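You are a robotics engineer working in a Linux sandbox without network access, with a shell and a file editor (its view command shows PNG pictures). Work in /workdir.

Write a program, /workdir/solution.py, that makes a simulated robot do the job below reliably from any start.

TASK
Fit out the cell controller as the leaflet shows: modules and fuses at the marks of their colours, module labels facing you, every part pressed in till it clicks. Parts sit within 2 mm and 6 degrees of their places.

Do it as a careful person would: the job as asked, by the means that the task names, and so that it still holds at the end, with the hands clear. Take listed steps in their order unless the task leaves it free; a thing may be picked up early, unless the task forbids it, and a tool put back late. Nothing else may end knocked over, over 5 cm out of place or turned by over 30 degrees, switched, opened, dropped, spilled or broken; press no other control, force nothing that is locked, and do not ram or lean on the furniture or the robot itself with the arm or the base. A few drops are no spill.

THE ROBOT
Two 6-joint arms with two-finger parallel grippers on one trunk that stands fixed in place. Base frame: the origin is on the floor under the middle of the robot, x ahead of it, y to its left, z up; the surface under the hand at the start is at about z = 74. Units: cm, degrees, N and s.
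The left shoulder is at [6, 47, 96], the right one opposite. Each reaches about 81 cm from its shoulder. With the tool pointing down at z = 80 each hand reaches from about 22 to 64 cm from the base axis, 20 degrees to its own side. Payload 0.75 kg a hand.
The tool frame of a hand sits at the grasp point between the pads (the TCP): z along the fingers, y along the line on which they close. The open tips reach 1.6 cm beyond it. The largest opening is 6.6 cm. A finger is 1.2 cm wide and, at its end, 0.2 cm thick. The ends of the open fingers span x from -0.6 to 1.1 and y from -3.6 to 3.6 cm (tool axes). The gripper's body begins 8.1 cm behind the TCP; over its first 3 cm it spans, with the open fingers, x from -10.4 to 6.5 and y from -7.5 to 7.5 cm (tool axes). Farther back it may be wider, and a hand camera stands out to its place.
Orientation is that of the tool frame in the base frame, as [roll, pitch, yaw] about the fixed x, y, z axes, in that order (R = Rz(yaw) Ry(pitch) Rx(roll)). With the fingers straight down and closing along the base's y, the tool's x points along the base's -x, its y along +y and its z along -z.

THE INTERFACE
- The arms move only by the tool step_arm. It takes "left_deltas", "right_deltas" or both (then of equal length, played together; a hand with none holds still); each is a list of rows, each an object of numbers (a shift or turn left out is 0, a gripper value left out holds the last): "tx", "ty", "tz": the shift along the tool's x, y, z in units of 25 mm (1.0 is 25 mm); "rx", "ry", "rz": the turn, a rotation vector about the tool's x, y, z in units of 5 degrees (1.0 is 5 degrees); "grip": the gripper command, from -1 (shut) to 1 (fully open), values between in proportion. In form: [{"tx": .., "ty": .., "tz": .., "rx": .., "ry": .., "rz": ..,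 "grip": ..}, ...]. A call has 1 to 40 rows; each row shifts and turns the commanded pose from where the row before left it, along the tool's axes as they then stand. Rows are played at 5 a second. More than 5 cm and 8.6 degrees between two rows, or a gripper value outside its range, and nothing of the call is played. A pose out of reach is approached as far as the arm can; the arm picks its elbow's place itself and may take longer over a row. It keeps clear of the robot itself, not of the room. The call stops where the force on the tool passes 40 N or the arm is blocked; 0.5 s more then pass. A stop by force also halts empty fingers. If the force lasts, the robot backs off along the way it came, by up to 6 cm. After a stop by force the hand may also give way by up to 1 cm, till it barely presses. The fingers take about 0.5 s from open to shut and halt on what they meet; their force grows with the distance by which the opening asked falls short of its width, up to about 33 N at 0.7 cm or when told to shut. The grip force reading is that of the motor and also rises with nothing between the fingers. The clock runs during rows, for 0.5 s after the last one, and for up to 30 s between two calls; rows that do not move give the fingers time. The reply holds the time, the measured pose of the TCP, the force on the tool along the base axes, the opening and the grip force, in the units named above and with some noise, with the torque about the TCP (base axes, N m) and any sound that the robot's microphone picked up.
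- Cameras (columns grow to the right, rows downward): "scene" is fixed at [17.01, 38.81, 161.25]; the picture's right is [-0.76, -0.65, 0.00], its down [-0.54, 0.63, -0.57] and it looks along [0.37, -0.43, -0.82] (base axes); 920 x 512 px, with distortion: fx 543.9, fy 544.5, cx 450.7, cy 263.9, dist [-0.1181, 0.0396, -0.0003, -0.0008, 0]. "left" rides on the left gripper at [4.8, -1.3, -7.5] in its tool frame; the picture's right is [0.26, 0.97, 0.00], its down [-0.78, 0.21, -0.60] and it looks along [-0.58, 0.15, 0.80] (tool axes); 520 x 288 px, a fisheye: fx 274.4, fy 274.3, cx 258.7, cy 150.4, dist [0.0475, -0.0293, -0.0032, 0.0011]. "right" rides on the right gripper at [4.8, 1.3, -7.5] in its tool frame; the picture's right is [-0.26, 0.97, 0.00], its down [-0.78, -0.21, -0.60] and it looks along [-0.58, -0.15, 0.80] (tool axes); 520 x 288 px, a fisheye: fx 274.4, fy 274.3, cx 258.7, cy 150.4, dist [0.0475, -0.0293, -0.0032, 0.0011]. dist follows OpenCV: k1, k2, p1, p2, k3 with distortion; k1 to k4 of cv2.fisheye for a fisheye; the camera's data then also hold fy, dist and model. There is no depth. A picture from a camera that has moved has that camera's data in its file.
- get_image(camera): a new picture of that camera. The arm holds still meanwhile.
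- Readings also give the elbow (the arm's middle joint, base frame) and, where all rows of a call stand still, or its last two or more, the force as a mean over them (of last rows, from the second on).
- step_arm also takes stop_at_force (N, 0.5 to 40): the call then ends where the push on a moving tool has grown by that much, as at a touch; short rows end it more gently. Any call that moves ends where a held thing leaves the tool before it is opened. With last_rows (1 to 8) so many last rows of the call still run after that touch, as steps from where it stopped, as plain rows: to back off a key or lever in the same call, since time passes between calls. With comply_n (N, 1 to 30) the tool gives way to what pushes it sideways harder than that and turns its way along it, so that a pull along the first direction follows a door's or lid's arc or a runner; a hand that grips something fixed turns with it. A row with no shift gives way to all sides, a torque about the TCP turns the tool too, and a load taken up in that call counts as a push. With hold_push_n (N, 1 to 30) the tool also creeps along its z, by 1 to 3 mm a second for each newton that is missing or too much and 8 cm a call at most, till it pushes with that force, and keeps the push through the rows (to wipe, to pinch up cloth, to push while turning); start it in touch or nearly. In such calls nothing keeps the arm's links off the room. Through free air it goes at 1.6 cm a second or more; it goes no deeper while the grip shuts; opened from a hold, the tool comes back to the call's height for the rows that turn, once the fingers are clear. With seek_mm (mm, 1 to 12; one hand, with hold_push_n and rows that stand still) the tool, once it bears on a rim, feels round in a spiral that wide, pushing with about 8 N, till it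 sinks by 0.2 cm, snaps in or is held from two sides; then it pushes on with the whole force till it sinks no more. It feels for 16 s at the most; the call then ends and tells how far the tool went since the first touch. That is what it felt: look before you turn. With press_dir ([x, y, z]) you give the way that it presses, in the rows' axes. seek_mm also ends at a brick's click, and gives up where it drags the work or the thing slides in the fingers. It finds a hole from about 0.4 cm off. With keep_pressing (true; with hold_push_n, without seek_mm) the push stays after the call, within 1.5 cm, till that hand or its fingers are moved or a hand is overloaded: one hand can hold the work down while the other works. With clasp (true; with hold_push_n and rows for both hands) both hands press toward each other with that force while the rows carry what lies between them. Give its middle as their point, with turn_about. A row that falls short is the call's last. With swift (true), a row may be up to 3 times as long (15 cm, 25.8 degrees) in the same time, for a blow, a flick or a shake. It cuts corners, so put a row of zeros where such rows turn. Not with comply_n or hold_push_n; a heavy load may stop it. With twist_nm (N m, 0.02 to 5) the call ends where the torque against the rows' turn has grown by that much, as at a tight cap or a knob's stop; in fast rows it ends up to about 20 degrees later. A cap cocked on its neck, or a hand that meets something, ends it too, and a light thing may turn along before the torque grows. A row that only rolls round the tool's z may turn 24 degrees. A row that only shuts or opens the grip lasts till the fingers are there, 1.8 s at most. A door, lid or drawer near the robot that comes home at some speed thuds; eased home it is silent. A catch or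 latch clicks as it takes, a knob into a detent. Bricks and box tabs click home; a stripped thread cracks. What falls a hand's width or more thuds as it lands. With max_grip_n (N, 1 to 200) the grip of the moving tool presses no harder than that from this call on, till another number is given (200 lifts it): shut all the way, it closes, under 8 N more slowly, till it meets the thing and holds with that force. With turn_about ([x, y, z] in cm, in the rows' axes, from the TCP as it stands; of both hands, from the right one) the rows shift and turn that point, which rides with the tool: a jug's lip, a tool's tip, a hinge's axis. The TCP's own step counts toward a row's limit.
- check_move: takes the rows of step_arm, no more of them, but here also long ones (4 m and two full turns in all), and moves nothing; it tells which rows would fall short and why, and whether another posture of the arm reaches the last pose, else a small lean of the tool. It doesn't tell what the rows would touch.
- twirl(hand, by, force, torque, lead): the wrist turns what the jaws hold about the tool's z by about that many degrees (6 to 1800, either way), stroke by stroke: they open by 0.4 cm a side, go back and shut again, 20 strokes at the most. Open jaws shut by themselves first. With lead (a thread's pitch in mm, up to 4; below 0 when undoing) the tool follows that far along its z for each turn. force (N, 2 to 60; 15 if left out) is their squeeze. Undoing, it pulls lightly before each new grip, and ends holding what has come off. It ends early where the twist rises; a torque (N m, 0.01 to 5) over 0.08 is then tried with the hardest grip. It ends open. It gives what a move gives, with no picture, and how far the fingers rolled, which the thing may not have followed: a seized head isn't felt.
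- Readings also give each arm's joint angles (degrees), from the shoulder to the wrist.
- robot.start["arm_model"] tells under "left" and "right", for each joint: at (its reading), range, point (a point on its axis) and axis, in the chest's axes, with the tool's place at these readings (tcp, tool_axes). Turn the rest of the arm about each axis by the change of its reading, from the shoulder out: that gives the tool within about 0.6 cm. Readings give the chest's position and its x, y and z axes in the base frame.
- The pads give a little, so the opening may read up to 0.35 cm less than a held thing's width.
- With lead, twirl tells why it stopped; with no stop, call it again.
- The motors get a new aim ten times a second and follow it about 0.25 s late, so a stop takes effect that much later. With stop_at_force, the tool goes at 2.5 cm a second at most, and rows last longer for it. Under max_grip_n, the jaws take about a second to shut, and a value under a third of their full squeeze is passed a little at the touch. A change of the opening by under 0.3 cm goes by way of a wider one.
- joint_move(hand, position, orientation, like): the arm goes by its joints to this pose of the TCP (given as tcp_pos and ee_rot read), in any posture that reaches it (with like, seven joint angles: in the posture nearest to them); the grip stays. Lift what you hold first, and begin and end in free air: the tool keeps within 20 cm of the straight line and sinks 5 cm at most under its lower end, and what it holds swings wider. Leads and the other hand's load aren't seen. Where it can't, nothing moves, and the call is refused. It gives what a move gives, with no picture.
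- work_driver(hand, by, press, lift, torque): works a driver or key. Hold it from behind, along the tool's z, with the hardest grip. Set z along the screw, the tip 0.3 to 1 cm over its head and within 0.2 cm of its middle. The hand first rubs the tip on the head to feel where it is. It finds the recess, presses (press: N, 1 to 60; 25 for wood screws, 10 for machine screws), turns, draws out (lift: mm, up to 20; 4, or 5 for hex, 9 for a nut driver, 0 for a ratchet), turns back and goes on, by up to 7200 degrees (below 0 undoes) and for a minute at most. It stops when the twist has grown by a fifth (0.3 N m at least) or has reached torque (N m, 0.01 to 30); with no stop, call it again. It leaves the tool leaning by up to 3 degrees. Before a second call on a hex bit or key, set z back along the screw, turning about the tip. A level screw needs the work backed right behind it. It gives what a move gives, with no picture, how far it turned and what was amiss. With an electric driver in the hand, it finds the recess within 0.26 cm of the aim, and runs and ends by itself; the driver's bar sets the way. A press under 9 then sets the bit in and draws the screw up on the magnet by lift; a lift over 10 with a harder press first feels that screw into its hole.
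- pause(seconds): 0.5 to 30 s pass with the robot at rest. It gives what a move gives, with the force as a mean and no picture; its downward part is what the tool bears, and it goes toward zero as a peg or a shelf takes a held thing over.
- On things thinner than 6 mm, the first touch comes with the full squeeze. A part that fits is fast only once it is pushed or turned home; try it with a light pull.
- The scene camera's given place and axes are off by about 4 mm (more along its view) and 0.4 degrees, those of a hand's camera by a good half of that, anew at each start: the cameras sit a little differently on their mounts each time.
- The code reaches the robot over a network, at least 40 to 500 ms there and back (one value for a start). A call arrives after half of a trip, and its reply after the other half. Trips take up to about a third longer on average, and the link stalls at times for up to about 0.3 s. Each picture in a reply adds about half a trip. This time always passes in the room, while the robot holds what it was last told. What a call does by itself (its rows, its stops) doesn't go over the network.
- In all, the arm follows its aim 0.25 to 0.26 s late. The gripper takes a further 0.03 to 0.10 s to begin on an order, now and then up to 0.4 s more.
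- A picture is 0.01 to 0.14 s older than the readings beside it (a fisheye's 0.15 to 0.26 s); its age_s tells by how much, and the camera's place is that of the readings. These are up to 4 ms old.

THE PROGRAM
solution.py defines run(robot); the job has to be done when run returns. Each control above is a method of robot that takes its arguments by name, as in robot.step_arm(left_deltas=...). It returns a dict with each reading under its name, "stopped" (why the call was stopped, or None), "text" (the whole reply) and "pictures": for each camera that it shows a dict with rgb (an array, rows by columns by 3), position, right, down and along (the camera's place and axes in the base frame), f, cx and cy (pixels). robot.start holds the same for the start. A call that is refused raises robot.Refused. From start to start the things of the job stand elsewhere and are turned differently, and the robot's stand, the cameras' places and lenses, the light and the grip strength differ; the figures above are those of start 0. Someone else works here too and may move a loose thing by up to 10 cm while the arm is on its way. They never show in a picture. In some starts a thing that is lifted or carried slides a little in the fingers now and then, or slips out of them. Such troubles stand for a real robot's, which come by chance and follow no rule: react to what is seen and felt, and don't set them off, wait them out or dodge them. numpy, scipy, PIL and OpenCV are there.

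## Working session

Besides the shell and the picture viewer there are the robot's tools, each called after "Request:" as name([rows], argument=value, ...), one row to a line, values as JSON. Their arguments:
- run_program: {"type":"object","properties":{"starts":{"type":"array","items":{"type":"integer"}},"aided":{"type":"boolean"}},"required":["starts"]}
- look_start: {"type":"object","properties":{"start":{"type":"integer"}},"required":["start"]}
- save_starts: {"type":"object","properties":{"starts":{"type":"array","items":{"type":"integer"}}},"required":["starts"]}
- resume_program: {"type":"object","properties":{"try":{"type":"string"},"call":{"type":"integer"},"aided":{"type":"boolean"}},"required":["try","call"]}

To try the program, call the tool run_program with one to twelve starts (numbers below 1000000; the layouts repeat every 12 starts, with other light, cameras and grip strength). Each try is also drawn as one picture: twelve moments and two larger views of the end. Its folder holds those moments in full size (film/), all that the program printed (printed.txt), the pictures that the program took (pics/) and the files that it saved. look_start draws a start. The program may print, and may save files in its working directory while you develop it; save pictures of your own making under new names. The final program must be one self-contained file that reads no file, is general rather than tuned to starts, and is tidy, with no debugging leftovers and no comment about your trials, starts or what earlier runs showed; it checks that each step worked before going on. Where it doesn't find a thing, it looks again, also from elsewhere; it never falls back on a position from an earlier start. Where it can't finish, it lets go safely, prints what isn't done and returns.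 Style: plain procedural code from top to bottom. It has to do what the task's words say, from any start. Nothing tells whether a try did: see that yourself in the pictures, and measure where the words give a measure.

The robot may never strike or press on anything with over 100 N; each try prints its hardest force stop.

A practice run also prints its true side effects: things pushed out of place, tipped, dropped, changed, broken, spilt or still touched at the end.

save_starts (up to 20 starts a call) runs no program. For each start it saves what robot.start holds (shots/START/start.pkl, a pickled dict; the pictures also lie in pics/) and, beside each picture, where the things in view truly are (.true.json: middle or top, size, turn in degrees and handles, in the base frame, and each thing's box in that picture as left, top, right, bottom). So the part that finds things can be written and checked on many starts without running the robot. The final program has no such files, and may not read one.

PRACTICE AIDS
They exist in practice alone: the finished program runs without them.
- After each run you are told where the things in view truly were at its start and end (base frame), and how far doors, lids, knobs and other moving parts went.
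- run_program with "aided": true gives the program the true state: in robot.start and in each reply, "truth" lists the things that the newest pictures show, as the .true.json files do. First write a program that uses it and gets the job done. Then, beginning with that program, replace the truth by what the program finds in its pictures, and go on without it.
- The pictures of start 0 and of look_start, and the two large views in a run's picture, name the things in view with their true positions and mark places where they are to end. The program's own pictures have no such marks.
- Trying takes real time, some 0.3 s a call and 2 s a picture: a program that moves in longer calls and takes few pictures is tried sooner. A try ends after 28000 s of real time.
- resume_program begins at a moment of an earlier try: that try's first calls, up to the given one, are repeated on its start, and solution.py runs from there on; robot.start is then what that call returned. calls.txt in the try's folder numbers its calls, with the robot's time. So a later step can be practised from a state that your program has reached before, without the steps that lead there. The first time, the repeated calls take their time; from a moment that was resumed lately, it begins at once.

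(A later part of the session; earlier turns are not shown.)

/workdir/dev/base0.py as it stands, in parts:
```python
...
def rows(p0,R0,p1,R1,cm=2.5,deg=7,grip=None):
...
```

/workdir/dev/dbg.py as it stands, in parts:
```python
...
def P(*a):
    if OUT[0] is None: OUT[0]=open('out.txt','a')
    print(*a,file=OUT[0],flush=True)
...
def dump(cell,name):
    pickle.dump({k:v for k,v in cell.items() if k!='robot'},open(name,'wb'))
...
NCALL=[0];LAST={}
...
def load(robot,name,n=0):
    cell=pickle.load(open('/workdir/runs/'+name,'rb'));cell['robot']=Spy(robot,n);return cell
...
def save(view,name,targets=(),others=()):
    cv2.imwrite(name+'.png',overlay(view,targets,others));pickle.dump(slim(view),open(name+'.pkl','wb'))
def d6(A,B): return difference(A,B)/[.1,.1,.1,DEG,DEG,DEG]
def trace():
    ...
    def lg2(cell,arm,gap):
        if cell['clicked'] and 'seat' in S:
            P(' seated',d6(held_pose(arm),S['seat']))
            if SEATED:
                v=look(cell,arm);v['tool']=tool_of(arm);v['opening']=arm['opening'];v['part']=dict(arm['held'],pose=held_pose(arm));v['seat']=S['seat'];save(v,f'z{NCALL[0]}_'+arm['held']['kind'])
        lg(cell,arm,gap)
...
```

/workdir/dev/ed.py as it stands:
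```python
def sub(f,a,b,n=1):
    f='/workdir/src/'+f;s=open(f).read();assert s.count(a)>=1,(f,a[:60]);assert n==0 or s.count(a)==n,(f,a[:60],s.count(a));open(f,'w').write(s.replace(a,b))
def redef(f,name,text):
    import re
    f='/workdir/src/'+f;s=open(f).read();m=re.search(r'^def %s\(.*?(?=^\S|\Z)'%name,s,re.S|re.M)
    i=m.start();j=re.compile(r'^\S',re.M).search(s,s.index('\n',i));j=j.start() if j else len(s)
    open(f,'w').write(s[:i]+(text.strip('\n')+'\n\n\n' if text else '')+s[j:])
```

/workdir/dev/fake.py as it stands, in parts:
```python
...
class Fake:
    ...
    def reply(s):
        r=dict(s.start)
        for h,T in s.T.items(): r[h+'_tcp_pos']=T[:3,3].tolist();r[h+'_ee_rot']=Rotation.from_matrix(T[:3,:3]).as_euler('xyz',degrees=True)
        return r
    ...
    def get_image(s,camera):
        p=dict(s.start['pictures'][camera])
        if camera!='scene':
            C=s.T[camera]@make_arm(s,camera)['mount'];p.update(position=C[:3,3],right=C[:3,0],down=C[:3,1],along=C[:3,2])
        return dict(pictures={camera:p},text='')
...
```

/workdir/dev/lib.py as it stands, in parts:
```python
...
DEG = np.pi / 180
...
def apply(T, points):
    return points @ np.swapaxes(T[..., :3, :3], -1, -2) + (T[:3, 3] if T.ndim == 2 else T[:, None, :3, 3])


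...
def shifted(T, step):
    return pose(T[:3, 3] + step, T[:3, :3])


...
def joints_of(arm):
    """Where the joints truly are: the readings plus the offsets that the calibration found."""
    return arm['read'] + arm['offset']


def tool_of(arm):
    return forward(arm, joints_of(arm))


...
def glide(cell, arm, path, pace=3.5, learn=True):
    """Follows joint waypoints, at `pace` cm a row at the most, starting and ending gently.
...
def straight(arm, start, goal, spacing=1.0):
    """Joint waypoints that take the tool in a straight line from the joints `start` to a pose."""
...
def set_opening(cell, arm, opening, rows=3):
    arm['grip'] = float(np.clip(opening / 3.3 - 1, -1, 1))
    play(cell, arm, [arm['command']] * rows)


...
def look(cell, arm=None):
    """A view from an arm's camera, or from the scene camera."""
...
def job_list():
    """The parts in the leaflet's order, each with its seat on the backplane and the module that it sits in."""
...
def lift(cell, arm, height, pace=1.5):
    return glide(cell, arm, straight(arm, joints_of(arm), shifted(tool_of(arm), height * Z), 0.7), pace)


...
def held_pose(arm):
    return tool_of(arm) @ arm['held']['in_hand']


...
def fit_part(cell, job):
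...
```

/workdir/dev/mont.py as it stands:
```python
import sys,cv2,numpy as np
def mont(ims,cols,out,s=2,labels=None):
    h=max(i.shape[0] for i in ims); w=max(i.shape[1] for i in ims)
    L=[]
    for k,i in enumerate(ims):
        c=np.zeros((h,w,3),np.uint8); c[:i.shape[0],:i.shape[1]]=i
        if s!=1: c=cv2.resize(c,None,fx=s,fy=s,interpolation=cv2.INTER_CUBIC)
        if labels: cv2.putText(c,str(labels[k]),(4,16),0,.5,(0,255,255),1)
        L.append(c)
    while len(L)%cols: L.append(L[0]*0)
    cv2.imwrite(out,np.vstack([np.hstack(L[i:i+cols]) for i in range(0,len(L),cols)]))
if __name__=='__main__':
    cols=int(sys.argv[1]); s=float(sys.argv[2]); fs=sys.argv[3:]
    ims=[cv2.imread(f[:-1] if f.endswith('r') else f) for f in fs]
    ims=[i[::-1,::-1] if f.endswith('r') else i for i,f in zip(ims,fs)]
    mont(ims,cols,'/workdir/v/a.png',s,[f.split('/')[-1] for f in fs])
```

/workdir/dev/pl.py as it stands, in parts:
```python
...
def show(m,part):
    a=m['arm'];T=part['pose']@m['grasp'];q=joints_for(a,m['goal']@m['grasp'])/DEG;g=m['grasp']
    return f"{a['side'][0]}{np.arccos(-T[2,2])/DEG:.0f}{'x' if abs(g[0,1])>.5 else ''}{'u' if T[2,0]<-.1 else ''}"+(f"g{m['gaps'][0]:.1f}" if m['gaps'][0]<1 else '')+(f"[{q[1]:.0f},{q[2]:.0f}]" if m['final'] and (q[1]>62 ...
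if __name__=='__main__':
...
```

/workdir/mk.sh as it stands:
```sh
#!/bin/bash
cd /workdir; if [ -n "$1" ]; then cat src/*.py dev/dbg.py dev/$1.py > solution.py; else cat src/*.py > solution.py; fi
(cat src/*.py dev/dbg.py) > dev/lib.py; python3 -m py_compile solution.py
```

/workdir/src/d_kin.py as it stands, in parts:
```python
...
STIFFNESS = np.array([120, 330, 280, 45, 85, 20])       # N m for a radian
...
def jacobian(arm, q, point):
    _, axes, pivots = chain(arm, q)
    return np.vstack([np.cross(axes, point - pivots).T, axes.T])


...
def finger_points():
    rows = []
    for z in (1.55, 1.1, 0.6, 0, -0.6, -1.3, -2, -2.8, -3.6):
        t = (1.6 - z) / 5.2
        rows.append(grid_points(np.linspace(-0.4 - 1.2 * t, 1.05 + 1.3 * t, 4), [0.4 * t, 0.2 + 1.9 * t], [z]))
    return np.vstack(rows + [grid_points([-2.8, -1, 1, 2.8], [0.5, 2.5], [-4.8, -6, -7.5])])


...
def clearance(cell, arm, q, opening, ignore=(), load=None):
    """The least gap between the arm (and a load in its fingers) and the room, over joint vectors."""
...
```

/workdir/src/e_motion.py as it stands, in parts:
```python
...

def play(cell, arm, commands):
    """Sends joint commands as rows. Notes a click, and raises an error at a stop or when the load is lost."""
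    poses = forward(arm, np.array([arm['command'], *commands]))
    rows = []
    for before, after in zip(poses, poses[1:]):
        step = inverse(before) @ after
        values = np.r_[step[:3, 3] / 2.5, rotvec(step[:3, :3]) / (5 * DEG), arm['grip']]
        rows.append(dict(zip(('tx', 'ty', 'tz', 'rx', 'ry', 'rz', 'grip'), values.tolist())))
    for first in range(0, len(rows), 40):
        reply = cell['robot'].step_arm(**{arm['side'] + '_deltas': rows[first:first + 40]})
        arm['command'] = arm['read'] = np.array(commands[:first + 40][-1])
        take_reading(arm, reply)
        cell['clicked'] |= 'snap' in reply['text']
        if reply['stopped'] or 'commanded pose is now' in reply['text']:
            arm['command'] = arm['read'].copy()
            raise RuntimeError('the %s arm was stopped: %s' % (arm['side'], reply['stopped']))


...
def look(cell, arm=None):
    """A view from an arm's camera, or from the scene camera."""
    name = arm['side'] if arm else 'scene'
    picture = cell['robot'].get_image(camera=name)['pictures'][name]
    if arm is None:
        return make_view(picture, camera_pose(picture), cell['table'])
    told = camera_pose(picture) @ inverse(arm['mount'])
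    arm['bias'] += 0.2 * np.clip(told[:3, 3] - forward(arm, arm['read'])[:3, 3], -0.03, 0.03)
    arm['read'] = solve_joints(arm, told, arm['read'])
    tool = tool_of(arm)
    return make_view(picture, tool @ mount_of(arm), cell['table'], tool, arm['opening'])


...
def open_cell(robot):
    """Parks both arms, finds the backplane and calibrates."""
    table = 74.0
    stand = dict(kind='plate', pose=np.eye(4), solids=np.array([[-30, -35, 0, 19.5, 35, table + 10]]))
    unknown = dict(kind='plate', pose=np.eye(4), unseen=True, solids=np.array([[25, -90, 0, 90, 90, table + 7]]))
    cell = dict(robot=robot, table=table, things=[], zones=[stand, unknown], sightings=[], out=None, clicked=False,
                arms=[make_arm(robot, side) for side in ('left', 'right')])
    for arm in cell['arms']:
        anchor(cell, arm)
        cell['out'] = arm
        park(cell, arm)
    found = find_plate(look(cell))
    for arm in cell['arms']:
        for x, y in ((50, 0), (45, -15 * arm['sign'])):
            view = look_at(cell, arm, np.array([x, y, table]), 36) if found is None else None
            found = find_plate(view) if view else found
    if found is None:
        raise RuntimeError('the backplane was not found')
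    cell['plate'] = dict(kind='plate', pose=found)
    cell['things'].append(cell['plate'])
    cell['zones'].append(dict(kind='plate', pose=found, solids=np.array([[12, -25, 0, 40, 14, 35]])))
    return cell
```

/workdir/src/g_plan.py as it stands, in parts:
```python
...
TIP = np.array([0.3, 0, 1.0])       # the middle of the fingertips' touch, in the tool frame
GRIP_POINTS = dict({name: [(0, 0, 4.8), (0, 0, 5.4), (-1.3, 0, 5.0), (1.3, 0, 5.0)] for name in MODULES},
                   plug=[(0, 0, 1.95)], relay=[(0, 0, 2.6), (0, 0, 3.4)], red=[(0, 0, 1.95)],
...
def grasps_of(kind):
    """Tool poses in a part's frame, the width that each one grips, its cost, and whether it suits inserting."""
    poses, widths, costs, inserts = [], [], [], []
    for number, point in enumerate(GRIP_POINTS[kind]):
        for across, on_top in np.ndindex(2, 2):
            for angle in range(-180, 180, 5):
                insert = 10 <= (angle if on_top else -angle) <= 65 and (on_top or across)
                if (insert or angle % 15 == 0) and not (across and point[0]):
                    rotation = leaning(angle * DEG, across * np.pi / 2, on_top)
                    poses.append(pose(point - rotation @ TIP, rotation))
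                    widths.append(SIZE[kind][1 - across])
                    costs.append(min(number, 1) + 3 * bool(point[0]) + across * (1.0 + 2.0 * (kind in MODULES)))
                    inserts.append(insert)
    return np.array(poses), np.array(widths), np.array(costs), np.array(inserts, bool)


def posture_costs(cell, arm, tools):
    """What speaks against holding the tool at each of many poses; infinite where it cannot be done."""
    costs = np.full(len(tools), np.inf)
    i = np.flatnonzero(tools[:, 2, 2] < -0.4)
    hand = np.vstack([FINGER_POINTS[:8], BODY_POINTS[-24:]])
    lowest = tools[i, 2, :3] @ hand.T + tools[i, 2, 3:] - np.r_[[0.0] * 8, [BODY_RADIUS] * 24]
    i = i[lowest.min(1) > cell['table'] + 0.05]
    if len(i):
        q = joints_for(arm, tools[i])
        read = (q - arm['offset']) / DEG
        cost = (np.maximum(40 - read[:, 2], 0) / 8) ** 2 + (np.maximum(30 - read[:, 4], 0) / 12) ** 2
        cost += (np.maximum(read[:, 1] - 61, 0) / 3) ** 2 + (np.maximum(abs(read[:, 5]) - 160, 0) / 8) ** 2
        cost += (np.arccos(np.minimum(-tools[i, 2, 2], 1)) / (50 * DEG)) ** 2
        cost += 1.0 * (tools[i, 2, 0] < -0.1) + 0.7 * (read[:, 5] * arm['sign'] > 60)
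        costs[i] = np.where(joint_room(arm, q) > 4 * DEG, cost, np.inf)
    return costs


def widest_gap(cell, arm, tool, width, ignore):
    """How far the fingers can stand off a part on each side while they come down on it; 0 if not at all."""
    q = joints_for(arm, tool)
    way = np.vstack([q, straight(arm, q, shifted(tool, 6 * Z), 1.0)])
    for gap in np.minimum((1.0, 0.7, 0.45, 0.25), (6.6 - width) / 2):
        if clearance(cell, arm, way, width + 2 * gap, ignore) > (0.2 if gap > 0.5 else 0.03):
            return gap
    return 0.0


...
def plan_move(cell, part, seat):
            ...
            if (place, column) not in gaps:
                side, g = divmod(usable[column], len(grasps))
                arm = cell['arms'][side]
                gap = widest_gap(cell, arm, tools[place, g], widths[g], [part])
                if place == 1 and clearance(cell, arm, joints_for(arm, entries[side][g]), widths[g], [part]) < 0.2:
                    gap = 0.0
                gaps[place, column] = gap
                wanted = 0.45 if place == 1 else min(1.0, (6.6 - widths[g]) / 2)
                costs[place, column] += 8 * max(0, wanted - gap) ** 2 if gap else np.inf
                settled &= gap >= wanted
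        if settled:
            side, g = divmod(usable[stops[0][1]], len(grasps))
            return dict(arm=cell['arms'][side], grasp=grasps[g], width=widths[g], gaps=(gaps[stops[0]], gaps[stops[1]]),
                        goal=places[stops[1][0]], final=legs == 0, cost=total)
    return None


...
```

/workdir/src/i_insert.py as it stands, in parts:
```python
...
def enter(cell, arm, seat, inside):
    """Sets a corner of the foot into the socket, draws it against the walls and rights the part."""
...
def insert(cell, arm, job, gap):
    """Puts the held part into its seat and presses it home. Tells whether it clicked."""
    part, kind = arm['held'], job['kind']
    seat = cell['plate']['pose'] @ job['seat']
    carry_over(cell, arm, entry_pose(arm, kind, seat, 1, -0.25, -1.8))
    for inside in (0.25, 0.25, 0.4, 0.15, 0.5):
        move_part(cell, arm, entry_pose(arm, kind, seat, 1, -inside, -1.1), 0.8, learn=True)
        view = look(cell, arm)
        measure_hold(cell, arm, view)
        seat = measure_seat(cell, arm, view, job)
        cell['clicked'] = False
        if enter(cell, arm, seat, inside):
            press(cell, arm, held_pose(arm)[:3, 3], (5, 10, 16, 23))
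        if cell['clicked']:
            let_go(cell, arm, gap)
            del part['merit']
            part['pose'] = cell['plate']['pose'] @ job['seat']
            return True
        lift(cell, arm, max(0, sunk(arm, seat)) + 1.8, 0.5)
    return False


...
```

```bash
cd /workdir/runs/015_start4 && cat out.txt | cut -c1-200 | head -130
```

```text
CHOOSE 70 None power module 0.1 ('left', True, 45, np.float64(2.98), array([1., 1.]), array([0. , 0. , 4.8]), array([42.02, 14.44, 73.98]), array([58.89,  3.43, 75.33]), np.float64(1.9))
 spot 72 True [41.9  14.46 73.98] 8.0 0.1
 pick 76 True 2.95 [-0.12 -0.    4.64]
 hold 79 0.81 298 [-1.39  1.37  0.3   1.44  1.15 -0.22]
 seat 79 [-0.42  0.17 -0.21  0.02  0.05 -0.02]
  mv 80 aim [-2.5 -2.5  5. ] at [-2.6 -4.   6.6] rot [-7.1 -4.1  0.1] F [ 5.2 -5.9 -2.8]
  mv 81 aim [-2.5 -2.5 -4.5] at [-2.9 -5.5 -1.1] rot [-7.3 -4.5 -0.4] F [1.6 0.  1.7]
  mv 82 aim [ 1.5  1.5 -5. ] at [ 1.1 -0.4 -1.2] rot [-5.9 -3.5 -0.3] F [ 4.5 -4.6 -2.6]
  mv 83 aim [ 3.5  3.5 -6. ] at [ 1.5  1.  -2.2] rot [-5.3 -3.1 -0.2] F [1.1 1.1 1.3]
  mv 84 aim [ 5.5  5.5 -7. ] at [ 3.2  1.5 -1.4] rot [-4.2 -2.4 -0.4] F [0.8 1.1 0.5]
  mv 85 aim [ 2.8  2.7 -7.5] at [ 3.3  1.3 -4.4] rot [-0.4 -0.3 -0.5] F [-2.5  4.   1.5]
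  mv 86 aim [-0.5 -0.5 -9. ] at [ 0.8  0.6 -6.6] rot [ 0.1  0.1 -0.2] F [-8.3  8.2  4.4]
  # 87 step_arm heard: snap
 seated [-0.91  0.78  0.34  0.34  0.2  -0.45]
RESULT power module True
CHOOSE 92 213.1 network module 0.3 ('left', False, 0, np.float64(2.98), array([1., 1.]), array([0. , 0. , 4.8]), array([48.88, 23.98, 73.96]), array([38.38,  0.2 , 73.98]), np.float64(12.3))
 spot 94 True [48.89 24.04 73.91] 16.2 0.1
 pick 99 True 2.89 [0.02 0.   4.85]
 hold 101 0.83 225 [-0.21 -0.19  1.14 -0.39  0.22  0.12]
CHOOSE 106 245.6 network module 0.1 ('right', True, 55, np.float64(2.98), array([1.  , 0.25]), array([0. , 0. , 5.4]), array([38.59,  0.15, 73.98]), array([58.89, -1.17, 75.33]), np.float64(6.3))
 spot 109 True [38.51  0.29 73.94] -14.7 0.1
 pick 114 True 2.93 [ 0.09 -0.    5.35]
 hold 117 0.82 237 [ 0.4  -0.73 -0.7  -0.97  0.12 -0.23]
 seat 117 [ 0.32 -0.75 -0.62 -0.21 -0.26 -0.09]
  mv 118 aim [-2.5 -2.5  5. ] at [-3.4 -1.6  4.1] rot [ 6.9 -3.9  0. ] F [ 4.1  6.  -3.5]
  mv 119 aim [-2.5 -2.5 -4.5] at [-2.6 -3.3 -1.3] rot [ 6.6 -4.2  0.3] F [-4.1 -6.2  4.4]
  mv 120 aim [ 1.5  1.5 -5. ] at [ 1.3 -1.  -1. ] rot [ 5.6 -3.7  0.4] F [ 6.4  5.4 -3.7]
  mv 121 aim [ 3.5  3.5 -6. ] at [ 1.6  0.2 -0.9] rot [ 4.9 -3.4  0.5] F [ 0.5 -0.7  2.7]
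  mv 122 aim [ 5.5  5.5 -7. ] at [ 3.   0.8 -1.3] rot [ 4.3 -2.9  0.5] F [3.  5.3 0.7]
  mv 123 aim [ 2.7  2.8 -7.5] at [ 3.7  1.3 -5.6] rot [ 0.2 -0.1  0.2] F [-2.8 -4.2  2.3]
  mv 124 aim [-0.5 -0.5 -9. ] at [ 2.   0.5 -6.6] rot [-0.3  0.1  0.1] F [-8.6 -8.2  5.1]
  # 126 step_arm heard: snap
 seated [ 0.15 -0.69 -0.24 -0.35 -0.06 -0.02]
  # 130 step_arm heard: pop, pop
RESULT network module True
CHOOSE 131 303.4 input module 0.5 ('left', False, 0, np.float64(2.98), array([1., 1.]), array([0. , 0. , 4.8]), array([38.86, 24.43, 73.98]), array([36.39, -2.8 , 73.98]), np.float64(7.3))
 spot 134 True [38.72 24.44 73.99] 29.6 0.1
 pick 140 True 2.93 [ 0.   -0.    4.67]
 hold 142 0.77 267 [ 1.18  1.85  0.8   2.16 -1.06 -0.24]
CHOOSE 147 343.9 input module 0.1 ('right', True, 35, np.float64(2.98), array([1.  , 0.25]), array([0. , 0. , 4.8]), array([36.49, -3.06, 73.98]), array([58.9 , -5.77, 75.33]), np.float64(1.3))
 spot 150 True [36.38 -3.1  73.9 ] -30.0 0.1
 pick 154 True 2.92 [-0.12 -0.    4.71]
 hold 157 0.85 308 [-0.07 -1.7  -0.83 -1.72 -0.01 -0.64]
 seat 157 [ 0.21 -0.59  0.24 -0.1  -0.01 -0.02]
  mv 158 aim [-2.5 -2.5  5. ] at [-2.7 -2.3  4.2] rot [ 6.6 -4.  -0.1] F [ 6.   5.8 -2.9]
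  mv 159 aim [-2.5 -2.5 -4.5] at [-3.  -0.9 -2.6] rot [ 6.5 -3.8  0. ] F [-4.1 -3.2  2.3]
  mv 160 aim [ 1.5  1.5 -5. ] at [-0.1  0.3 -4.2] rot [ 5.7 -3.3  0.4] F [ 1.2 -0.9  0.5]
  mv 161 aim [ 3.5  3.5 -6. ] at [ 2.4  1.1 -2.9] rot [ 4.6 -2.9  0.3] F [-1.3 -1.6  0.8]
  mv 162 aim [ 5.5  5.5 -7. ] at [ 3.3  1.5 -2.5] rot [ 4.1 -2.6  0.5] F [ 1.  -1.   0.3]
  mv 163 aim [ 2.7  2.8 -7.5] at [ 3.8  1.5 -5.5] rot [0.2 0.2 0.4] F [-2.9 -4.8  0.7]
  mv 164 aim [-0.5 -0.5 -9. ] at [ 2.1  0.8 -6.7] rot [-0.6  0.3  0.1] F [-8.9 -9.4  5. ]
  # 166 step_arm heard: snap
 seated [-1.05 -0.62 -0.06 -0.31  0.33  0.06]
  # 170 step_arm heard: pop
RESULT input module True
CHOOSE 171 396.6 drive module 0.1 ('left', False, 0, np.float64(2.98), array([1., 1.]), array([0. , 0. , 4.8]), array([50.58, 14.24, 73.95]), array([34.39, -2.81, 73.98]), np.float64(6.3))
 spot 174 False [50.58 14.24 73.95] 11.0 0.4
 pick 174 False 6.01 False
CHOOSE 174 407.4 drive module 0.1 ('left', False, 0, np.float64(2.98), array([1., 1.]), array([0. , 0. , 4.8]), array([50.55, 14.28, 73.94]), array([34.39, -2.81, 73.98]), np.float64(6.3))
 spot 176 True [50.56 14.26 73.95] 11.2 0.1
 pick 179 True 2.9 [-0.03  0.    4.89]
 hold 181 0.62 188 [ 0.76  0.18  0.44  0.65 -0.15 -0.19]
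CHOOSE 186 433.1 drive module 0.1 ('right', True, 20, np.float64(2.98), array([1.  , 0.45]), array([0. , 0. , 4.8]), array([34.53, -2.99, 73.98]), array([ 58.91, -10.37,  75.33]), np.float64(0.3))
 spot 189 True [34.42 -2.89 73.95] -45.6 0.1
 pick 194 True 2.91 [-0.22 -0.    4.8 ]
 hold 197 0.72 213 [-0.05 -1.1  -0.22 -1.13 -0.01 -0.52]
 seat 197 [ 0.19  0.01  0.66 -0.33 -0.28 -0.08]
  mv 198 aim [-2.5 -2.5  5. ] at [-3.8 -2.7  4.3] rot [ 7.  -3.8  0.1] F [ 6.4  4.4 -2.2]
  mv 199 aim [-2.5 -2.5 -4.5] at [-3.7 -4.7 -1.6] rot [ 6.7 -4.4  0.3] F [-0.7 -0.7  2.6]
  mv 200 aim [ 1.5  1.5 -5. ] at [-0.5  0.8 -3.3] rot [ 5.4 -3.5  0.4] F [-0.8 -0.2  1.6]
  mv 201 aim [ 3.5  3.5 -6. ] at [-0.4  0.5 -3.9] rot [ 4.8 -3.5  0.1] F [-2.2 -3.7  0. ]
  mv 202 aim [ 5.5  5.5 -7. ] at [ 1.8  1.5 -3.1] rot [ 3.9 -2.8 -0. ] F [-1.8 -1.   0.6]
  mv 203 aim [ 2.7  2.8 -7.5] at [ 1.9  1.2 -7.1] rot [ 0.  -0.1 -0.1] F [-4.1 -4.7  0.3]
  mv 204 aim [-0.5 -0.4 -9. ] at [ 0.3  0.4 -7.5] rot [-0.4  0.3 -0.2] F [-10.8  -8.4   4.9]
  # 205 step_arm heard: snap
 seated [-0.02 -1.15 -0.56 -0.43  0.28 -0.19]
RESULT drive module True
CHOOSE 210 489.1 safety module 0.1 ('left', False, 25, np.float64(2.98), array([1., 1.]), array([0. , 0. , 4.8]), array([62.94, 14.73, 74.01]), array([ 34.4 , -11.81,  73.98]), np.float64(6.6))
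 spot 213 True [62.95 14.68 73.97] -0.0 0.1
 pick 217 True 2.94 [0.13 0.   4.86]
 hold 219 0.91 339 [ 1.67 -0.47  1.77 -0.5  -1.68 -0.55]
CHOOSE 224 525.5 safety module 0.1 ('right', True, 10, np.float64(2.98), array([1.  , 0.45]), array([0. , 0. , 4.8]), array([ 34.82, -12.12,  73.98]), array([ 58.92, -14.97,  75.33]), np.float64(0.1))
 spot 227 True [ 34.63 -12.1   74.02] -45.5 0.1
 pick 231 True 2.93 [ 0.01 -0.    4.93]
 hold 234 0.81 276 [ 0.27 -1.54 -0.02 -1.41  0.05 -0.64]
 seat 234 [ 0.15  0.21 -0.19  0.1  -0.33 -0.05]
  mv 235 aim [-2.5 -2.5  5. ] at [-2.5 -3.4  6.3] rot [ 6.8 -4.1  0. ] F [ 6.1  4.9 -2.6]
  mv 236 aim [-2.5 -2.5 -4.5] at [-3.2 -2.9 -0.3] rot [ 7.  -4.2  0.2] F [-5.2 -2.8  7.3]
  mv 237 aim [ 1.5  1.5 -5. ] at [-2.1 -2.2 -0.4] rot [ 6.1 -4.1  0.1] F [-4.5 -3.   3.8]
  mv 238 aim [ 3.5  3.5 -6. ] at [-0.7 -1.7 -0.3] rot [ 5.2 -3.6  0.1] F [-3.  -3.1  3. ]
  mv 239 aim [ 5.5  5.5 -7. ] at [-0.8  0.7 -1.9] rot [ 4.2 -3.5  0. ] F [5.1 2.6 2. ]
  mv 240 aim [ 2.7  2.7 -7.5] at [-0.3  0.7 -5.8] rot [ 0.6 -0.7 -0. ] F [-2.7 -1.8  0.1]
  mv 241 aim [-0.6 -0.5 -9. ] at [-0.8  0.5 -6.3] rot [-0.  -0.2 -0.2] F [-8.  -6.5  5. ]
  # 242 step_arm heard: snap
 seated [ 0.49 -0.7   0.62 -0.42  0.01 -0.06]
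RESULT safety module True
CHOOSE 247 580.3 rear transceiver 0.1 None
```

```bash
cd /workdir && sed -n 126,132p runs/015_start4/calls.txt; ls runs/015_start4/*.png | tr '\n' ' '; cat > dev/exp4.py <<'E'
trace()
def let_go(cell,arm,gap):
    part=arm['held'];T0=tool_of(arm)
    def st(n): P('   ',NCALL[0],n,d6(tool_of(arm),T0),arm['opening'],arm['force'],(arm['command']-arm['read'])/DEG)
    glide(cell, arm, [joints_of(arm)], 0.5, learn=False);st('relax')
    part['pose'], arm['held'] = held_pose(arm), None
    save(look(cell,arm),'a')
    set_opening(cell, arm, part['width'] + 2 * gap);st('open')
    save(look(cell,arm),'b');dump(cell,f'cell{NCALL[0]}.pkl')
    for i in range(1,7):
        glide(cell,arm,straight(arm,joints_of(arm),shifted(T0,.35*i*Z)),.3,learn=False);st(i)
        if i==2: save(look(cell,arm),'c')
    lift(cell,arm,2);save(look(cell,arm),'d')
    cell['things'].append(part)
def run(robot):
    cell=load(robot,'015_start4/cell106.pkl',106)
    fit_part(cell,job_list()[1])
E
./mk.sh exp4
```

```text
126 295.8 s step_arm
127 297.1 s step_arm
128 297.5 s get_image
129 299.1 s step_arm
130 300.9 s step_arm
131 303.4 s step_arm
132 309.1 s step_arm
runs/015_start4/film.png runs/015_start4/s117.png runs/015_start4/s157.png runs/015_start4/s197.png runs/015_start4/s234.png runs/015_start4/s79.png runs/015_start4/z128_network.png runs/015_start4/z168_input.png runs/015_start4/z207_drive.png runs/015_start4/z244_safety.png runs/015_start4/z89_power.png 
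```

Request:
resume_program(try="015_start4", call=106)

```text
start 4: the program ran to its end; ended at 314 s after 32 calls; force stops 0; side effects: none; picture: runs/016_start4/film.png
truly, at the start (base frame, cm): power module middle [42.1, 14.3, 77.0], turned -82.0 degrees; terminal plug middle [42.6, -21.2, 75.3], turned -81.0 degrees; network module middle [49.1, 23.7, 77.0], turned -74.0 degrees; input module middle [38.9, 24.3, 77.0], turned -60.0 degrees; terminal plug middle [46.9, -26.8, 75.3], turned -73.0 degrees; drive module middle [50.7, 14.0, 77.0], turned -79.0 degrees; terminal plug middle [45.3, -32.5, 75.3], turned -110.0 degrees; safety module middle [63.1, 14.4, 77.0], turned -90.0 degrees; terminal plug middle [44.4, -40.2, 75.3], turned -117.0 degrees; fibre transceiver middle [65.9, 23.6, 77.0], turned -90.0 degrees; fibre transceiver middle [65.9, 19.6, 77.0], turned -90.0 degrees; relay middle [54.6, -22.2, 76.0], turned -57.0 degrees; relay middle [57.3, -28.9, 76.0], turned -87.0 degrees; relay middle [54.5, -37.3, 76.0], turned -114.0 degrees; plug-in fuse middle [63.5, -21.7, 75.3], turned -117.0 degrees; plug-in fuse middle [52.0, -28.7, 75.3], turned -113.0 degrees
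truly, at the end (base frame, cm): power module middle [58.9, 3.2, 78.5], turned -90.0 degrees; terminal plug middle [42.6, -21.2, 75.3], turned -81.0 degrees; network module middle [58.9, -1.4, 78.4], turned -90.0 degrees; input module middle [38.9, 24.3, 77.0], turned -60.0 degrees; terminal plug middle [46.9, -26.8, 75.3], turned -73.0 degrees; drive module middle [50.7, 14.0, 77.0], turned -79.0 degrees; terminal plug middle [45.3, -32.5, 75.3], turned -110.0 degrees; safety module middle [63.1, 14.4, 77.0], turned -90.0 degrees; terminal plug middle [44.4, -40.2, 75.3], turned -117.0 degrees; fibre transceiver middle [65.9, 23.6, 77.0], turned -90.0 degrees; fibre transceiver middle [65.9, 19.6, 77.0], turned -90.0 degrees; relay middle [54.6, -22.2, 76.0], turned -57.0 degrees; relay middle [57.3, -28.9, 76.0], turned -87.0 degrees; relay middle [54.5, -37.3, 76.0], turned -114.0 degrees; plug-in fuse middle [63.5, -21.7, 75.3], turned -117.0 degrees; plug-in fuse middle [52.0, -28.7, 75.3], turned -113.0 degrees
```

```bash
cd /workdir/runs/016_start4 && cat out.txt | cut -c1-200 | tail -22; python3 ../../dev/mont.py 2 0.7 a.png b.png c.png d.png
```

```text
 spot 109 True [38.52  0.29 73.94] -14.7 0.1
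 pick 113 True 2.89 [-0.09 -0.    5.4 ]
 hold 116 0.84 254 [ 0.26 -0.48 -0.34 -0.59  0.14 -0.27]
 seat 116 [ 0.35 -0.63 -0.54 -0.24 -0.22 -0.07]
  mv 117 aim [-2.5 -2.5  5. ] at [-2.1 -3.6  5. ] rot [ 7.  -3.9  0. ] F [0.7 1.2 0.7]
  mv 118 aim [-2.5 -2.5 -4.5] at [-3.8 -3.6 -1.3] rot [ 7.  -4.3  0.3] F [-4.3 -4.5  4.6]
  mv 119 aim [ 1.5  1.5 -5. ] at [ 0.4 -0.6 -2.8] rot [ 5.6 -3.7  0.1] F [ 5.7  6.3 -3.2]
  mv 120 aim [ 3.5  3.5 -6. ] at [ 2.1  0.1 -2.1] rot [ 4.8 -3.1  0.5] F [ 3.5  2.5 -1.5]
  mv 121 aim [ 5.5  5.5 -7. ] at [ 2.9  0.6 -1.4] rot [ 4.  -2.8  0.4] F [ 1.5 -0.2  2.3]
  mv 122 aim [ 2.7  2.8 -7.5] at [ 2.8  1.  -6.1] rot [ 0.1 -0.7  0.3] F [-2.  -6.4  3.5]
  mv 123 aim [-0.5 -0.5 -9. ] at [ 0.5 -0.2 -6.8] rot [-0.5 -0.3 -0.2] F [-9.2 -9.5  5.5]
  # 124 step_arm heard: snap
    126 relax [-0.01 -0.   -0.02 -0.12 -0.09 -0.16] 2.88 [-9.4 -9.7  5.2] [-0.41 -0.9  -0.44 -0.15 -0.08 -0.22]
  # 128 step_arm heard: pop
    128 open [ 1.34 -1.43 -0.92 -0.5   0.03 -0.13] 3.47 [-4.8 -5.1  2.7] [-0.24 -1.09 -0.17 -0.38 -0.18  0.41]
    130 1 [ 0.99  1.28  3.02  0.11 -0.09 -0.22] 3.52 [ 5.7  6.9 -2.2] [ 0.31 -3.2   0.99 -0.49 -0.49  0.58]
    131 2 [ 0.9   2.08  5.41  0.1  -0.19 -0.12] 3.52 [ 5.5  6.4 -3.7] [ 0.26 -3.43  1.19 -0.63 -0.43  0.48]
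    133 3 [ 1.58  2.36 11.33  0.23 -0.1   0.26] 3.52 [ 5.   6.8 -3.4] [-0.31 -3.03  0.89 -0.59 -0.    0.41]
    134 4 [ 1.63  0.17 13.   -0.11 -0.07 -0.23] 3.52 [ 5.4  5.  -3. ] [-0.3  -3.21  0.92 -0.74 -0.21  0.72]
    135 5 [ 0.67  3.67 17.6   0.26 -0.39  0.15] 3.52 [ 6.   7.4 -3.6] [ 0.18 -3.3   1.14 -0.44 -0.21  0.39]
    136 6 [ 0.94  1.89 19.2  -0.17 -0.16  0.2 ] 3.52 [ 3.1  3.4 -2.6] [-0.4  -3.31  0.89 -0.24 -0.21  0.23]
RESULT network module True
```

View /workdir/v/a.png

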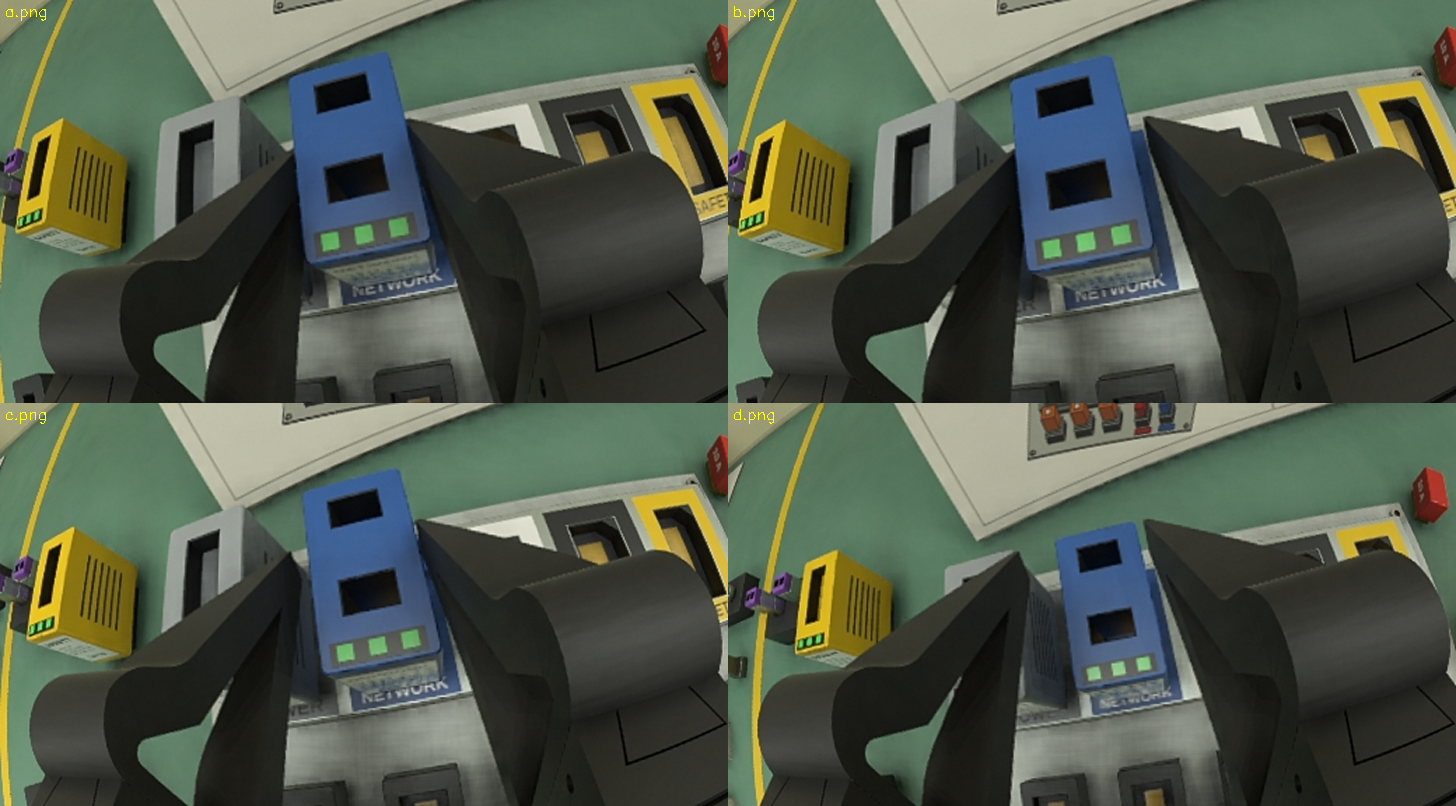

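```bash
cd /workdir/dev && python3 - <<'E'
from ed import *
sub('d_kin.py',"[0.4 * t, 0.2 + 1.9 * t], [z]))","[0.4 * t, 0.25 + 2.3 * t], [z]))")
sub('d_kin.py',"for z in (1.55, 1.1, 0.6, 0, -0.6, -1.3, -2, -2.8, -3.6):","for z in (1.55, 1.1, 0.7, 0.3, -0.1, -0.5, -0.9, -1.4, -2, -2.8, -3.6):")
sub('g_plan.py',"(-1.3, 0, 5.0), (1.3, 0, 5.0)","(-1.6, 0, 5.0), (1.3, 0, 5.0)")
sub('g_plan.py',"10 <= (angle if on_top else -angle) <= 65","10 <= (angle if on_top else -angle) <= 70")
sub('g_plan.py',"tools[:, 2, 2] < -0.4","tools[:, 2, 2] < -0.17")
sub('g_plan.py',"3 * bool(point[0])","1.0 * bool(point[0])")
sub('g_plan.py',"""    for gap in np.minimum((1.0, 0.7, 0.45, 0.25), (6.6 - width) / 2):
        if clearance(cell, arm, way, width + 2 * gap, ignore) > (0.2 if gap > 0.5 else 0.03):""","""    for gap in np.minimum((1.0, 0.7, 0.45, 0.3), (6.6 - width) / 2):
        if clearance(cell, arm, way, width + 2 * gap, ignore) > (0.2 if gap > 0.4 else 0.1):""")
sub('g_plan.py',"costs[place, column] += 8 * max(0, wanted - gap) ** 2 if gap else np.inf","costs[place, column] += (60 if place == 1 else 8) * max(0, wanted - gap) ** 2 if gap else np.inf")
sub('e_motion.py',"        cell['clicked'] |= 'snap' in reply['text']\n","        listen(cell, reply)\n")
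sub('e_motion.py',"clicked=False,","clicks=0,")
sub('e_motion.py',"def play(cell, arm, commands):",'''def listen(cell, reply):
    """Counts the parts that are clicked in: one more for a snap, one fewer for a pop."""
    for line in reply['text'].splitlines():
        if line.startswith('heard'):
            cell['clicks'] += line.count('snap') - line.count('pop')
    return reply


def play(cell, arm, commands):''')
sub('e_motion.py',"Sends joint commands as rows. Notes a click, and raises an error at a stop or when the load is lost.","Sends joint commands as rows. Raises an error when the arm is stopped or loses its load.")
sub('e_motion.py',"picture = cell['robot'].get_image(camera=name)['pictures'][name]","picture = listen(cell, cell['robot'].get_image(camera=name))['pictures'][name]")
redef('i_insert.py','press','''
def press(cell, arm, clicks, forces):
    """Presses the fingertips straight down, harder step by step, until the count of clicks is reached."""
    rest = arm['command'].copy()
    for force in forces:
        if cell['clicks'] < clicks:
            lever = jacobian(arm, joints_of(arm), apply(tool_of(arm), TIP))[2] / 100
            play(cell, arm, np.linspace(arm['command'], rest - force * lever / STIFFNESS, 4)[1:])
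    play(cell, arm, np.linspace(arm['command'], rest, 3)[1:])
''')
sub('i_insert.py',"""        cell['clicked'] = False
        if enter(cell, arm, seat, inside):
            press(cell, arm, held_pose(arm)[:3, 3], (5, 10, 16, 23))
        if cell['clicked']:
""","""        if enter(cell, arm, seat, inside):
            press(cell, arm, clicks, (5, 10, 16, 23))
        if cell['clicks'] >= clicks:
""")
sub('i_insert.py',"part, kind = arm['held'], job['kind']\n","part, kind, clicks = arm['held'], job['kind'], cell['clicks'] + 1\n")
E
sed -i "s/if cell\['clicked'\] and 'seat' in S:/if 'seat' in S:/" dbg.py
cat > exp5.py <<'E'
SEATED=True
trace()
def run(robot):
    cell=load(robot,'015_start4/cell92.pkl',92);cell['clicks']=1
    for job in job_list()[1:]:
        if not fit_part(cell,job): print('failed',job['name']);break
E
cd ..; ./mk.sh exp5; cd dev; sed -i 's/np.arccos(-T\[2,2\])/np.arccos(min(1,-T[2,2]))/; s/+(f"g{m\[.gaps.\]\[0\]/+("o" if abs(apply(g,TIP)[0])>.5 else "")&/' pl.py; (python3 pl.py 0 1 2 3 4 5 & python3 pl.py 6 7 8 9 10 11; wait)
```

```text
0 9 pow l45g0.7[63,45]; net l0>r45o; inp l0>r30; dri r50o; saf l20>r10; fib l20>r55[64,44]; fib l30>r40[62,39]; plu r0>l45[62,43]; plu r30; plu r20; plu r15; rel r45[65,46]; rel r20; rel r55; red r10; blu FAIL
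1 9 pow l50[63,48]; net l0>r50o[63,47]; inp l0>r35; dri l0>r20; saf l10>r10; fib l40>r60[66,42]; fib FAIL; plu r0>l45[63,41]; plu r40; plu r45; plu r15g0.5; rel r40x[65,44]; rel r25; rel r20; red r10; blu r25
6 19 pow l35[66,36]; net l0>r40o[63,44]; inp l0>r30; dri r50xg0.5; saf l20>r10; fib l35>r55[63,45]; fib l50>r40; plu r0>l40; plu r35; plu r20; plu r25; rel r40x; rel r25; rel FAIL; red r15; blu r40
7 12 pow l45[63,45]; net l0>r50o[63,48]; inp l0>r30[62,40]; dri l0>r20; saf l0>r10; fib l30>r60[65,43]; fib l45>r45[62,41]; plu r0>l45; plu r35; plu r20; plu r10; rel r40x[64,45]; rel r30g0.7; rel r20x; red r10x; blu FAIL
2 15 pow l40; net l0>r40o[62,44]; inp l0>r30; dri r45xg0.5; saf l25>r10; fib l35>r55[63,45]; fib l55[65,40]; plu r0>l40; plu r30; plu r40; plu r50; rel r40x; rel r20; rel r15; red r10; blu FAIL
3 11 pow l55[62,53]; net l0>r50o[63,47]; inp l0>r35; dri l0o>r20; saf l45>r10; fib FAIL; fib l40>r50; plu r0>l45; plu r35; plu r45; plu r25x; rel r45x[63,49]; rel r25; rel FAIL; red r10; blu r30
8 14 pow l45[62,47]; net l0>r45o[63,45]; inp l0>r30; dri l0>r15[63,35]; saf l10>r10; fib l25>r55[65,41]; fib l35>r45; plu r0>l45; plu r30; plu r40; plu r10; rel r40x[63,47]; rel r30; rel FAIL; red r30x; blu r10
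9 10 pow l45[62,47]; net l0>r45o[63,45]; inp r45xg0.5[65,41]; dri l30>r15[63,34]; saf l0>r10; fib l20>r55[65,41]; fib l25>r45; plu r0>l40[62,39]; plu r30; plu r20; plu r10; rel r40x[63,47]; rel r25; rel r55; red r10; blu r25
4 16 pow l45; net l0>r50o[63,47]; inp l0>r35; dri l0>r20; saf l25>r10; fib l20>r60[66,42]; fib l25>r50; plu r0>l40[62,40]; plu r35; plu r20; plu r15; rel r45x[62,50]; rel r25; rel r25; red r10; blu r60xu>r10
10 13 pow l45[63,45]; net l0>r50o[63,48]; inp l0>r35; dri l0>r20; saf l30u>r10; fib l25>r60[66,43]; fib l30>r45[63,40]; plu r0>l45; plu r45; plu r20; plu r25x; rel r45x[62,50]; rel r25; rel r10; red r35; blu FAIL
5 9 pow l50[64,45]; net l0>r55o[66,45]; inp l0>r35[64,39]; dri l10>r25; saf l0>r15; fib FAIL; fib l55x>r55[64,43]; plu r0>l50[63,44]; plu r40; plu r25; plu r15; rel r0>l25; rel r30[62,44]; rel r15; red r20; blu r30
11 8 pow l50; net l0>r50o[65,44]; inp l0>r35; dri l0>r20; saf l15>r10; fib FAIL; fib l40>r50[63,42]; plu r0>l45; plu r45; plu r20[61,34]; plu r25x; rel r45x[64,47]; rel r30; rel FAIL; red r10; blu FAIL
```

Request:
resume_program(try="015_start4", call=92)

```text
start 4: the program ran to its end; ended at 587 s after 159 calls; force stops 0; side effects: none; picture: runs/017_start4/film.png
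truly, at the start (base frame, cm): power module middle [42.1, 14.3, 77.0], turned -82.0 degrees; terminal plug middle [42.6, -21.2, 75.3], turned -81.0 degrees; network module middle [49.1, 23.7, 77.0], turned -74.0 degrees; input module middle [38.9, 24.3, 77.0], turned -60.0 degrees; terminal plug middle [46.9, -26.8, 75.3], turned -73.0 degrees; drive module middle [50.7, 14.0, 77.0], turned -79.0 degrees; terminal plug middle [45.3, -32.5, 75.3], turned -110.0 degrees; safety module middle [63.1, 14.4, 77.0], turned -90.0 degrees; terminal plug middle [44.4, -40.2, 75.3], turned -117.0 degrees; fibre transceiver middle [65.9, 23.6, 77.0], turned -90.0 degrees; fibre transceiver middle [65.9, 19.6, 77.0], turned -90.0 degrees; relay middle [54.6, -22.2, 76.0], turned -57.0 degrees; relay middle [57.3, -28.9, 76.0], turned -87.0 degrees; relay middle [54.5, -37.3, 76.0], turned -114.0 degrees; plug-in fuse middle [63.5, -21.7, 75.3], turned -117.0 degrees; plug-in fuse middle [52.0, -28.7, 75.3], turned -113.0 degrees
truly, at the end (base frame, cm): power module middle [58.9, 3.2, 78.4], turned -90.0 degrees; terminal plug middle [42.6, -21.2, 75.3], turned -81.0 degrees; network module middle [58.9, -1.4, 78.4], turned -90.0 degrees; input module middle [58.9, -6.0, 78.3], turned -90.0 degrees; terminal plug middle [46.9, -26.8, 75.3], turned -73.0 degrees; drive module middle [58.9, -10.6, 78.3], turned -90.0 degrees; terminal plug middle [45.3, -32.5, 75.3], turned -110.0 degrees; safety module middle [58.9, -15.2, 78.4], turned -90.0 degrees; terminal plug middle [44.4, -40.2, 75.3], turned -117.0 degrees; fibre transceiver middle [65.9, 23.6, 77.0], turned -90.0 degrees; fibre transceiver middle [65.9, 19.6, 77.0], turned -90.0 degrees; relay middle [54.6,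 -22.2, 76.0], turned -57.0 degrees; relay middle [57.3, -28.9, 76.0], turned -87.0 degrees; relay middle [54.5, -37.3, 76.0], turned -114.0 degrees; plug-in fuse middle [63.5, -21.7, 75.3], turned -117.0 degrees; plug-in fuse middle [52.0, -28.7, 75.3], turned -113.0 degrees
failed rear transceiver
```

```bash
cd /workdir/runs/017_start4 && sed -i 's/np.float64//g' out.txt; sed -n '1,/RESULT safety/p' out.txt | grep -E 'RESULT|heard|seated'; sed -n '/RESULT safety/,$p' out.txt | cut -c1-170 | head -110
```

```text
  # 129 step_arm heard: snap
 seated [-0.88 -0.19  0.06  0.19  0.11 -0.23]
RESULT network module True
  # 171 step_arm heard: snap
 seated [ 0.07 -0.79  0.15 -0.42  0.03  0.04]
  # 176 step_arm heard: pop
RESULT input module True
  # 208 step_arm heard: snap
 seated [ 0.12 -0.04  0.11  0.02 -0.02  0.27]
  # 213 step_arm heard: pop
RESULT drive module True
  # 246 step_arm heard: snap
 seated [ 1.1  -0.72  1.42 -0.27 -0.12  0.11]
RESULT safety module True
RESULT safety module True
CHOOSE 251 586.4 rear transceiver 0.0 None
```

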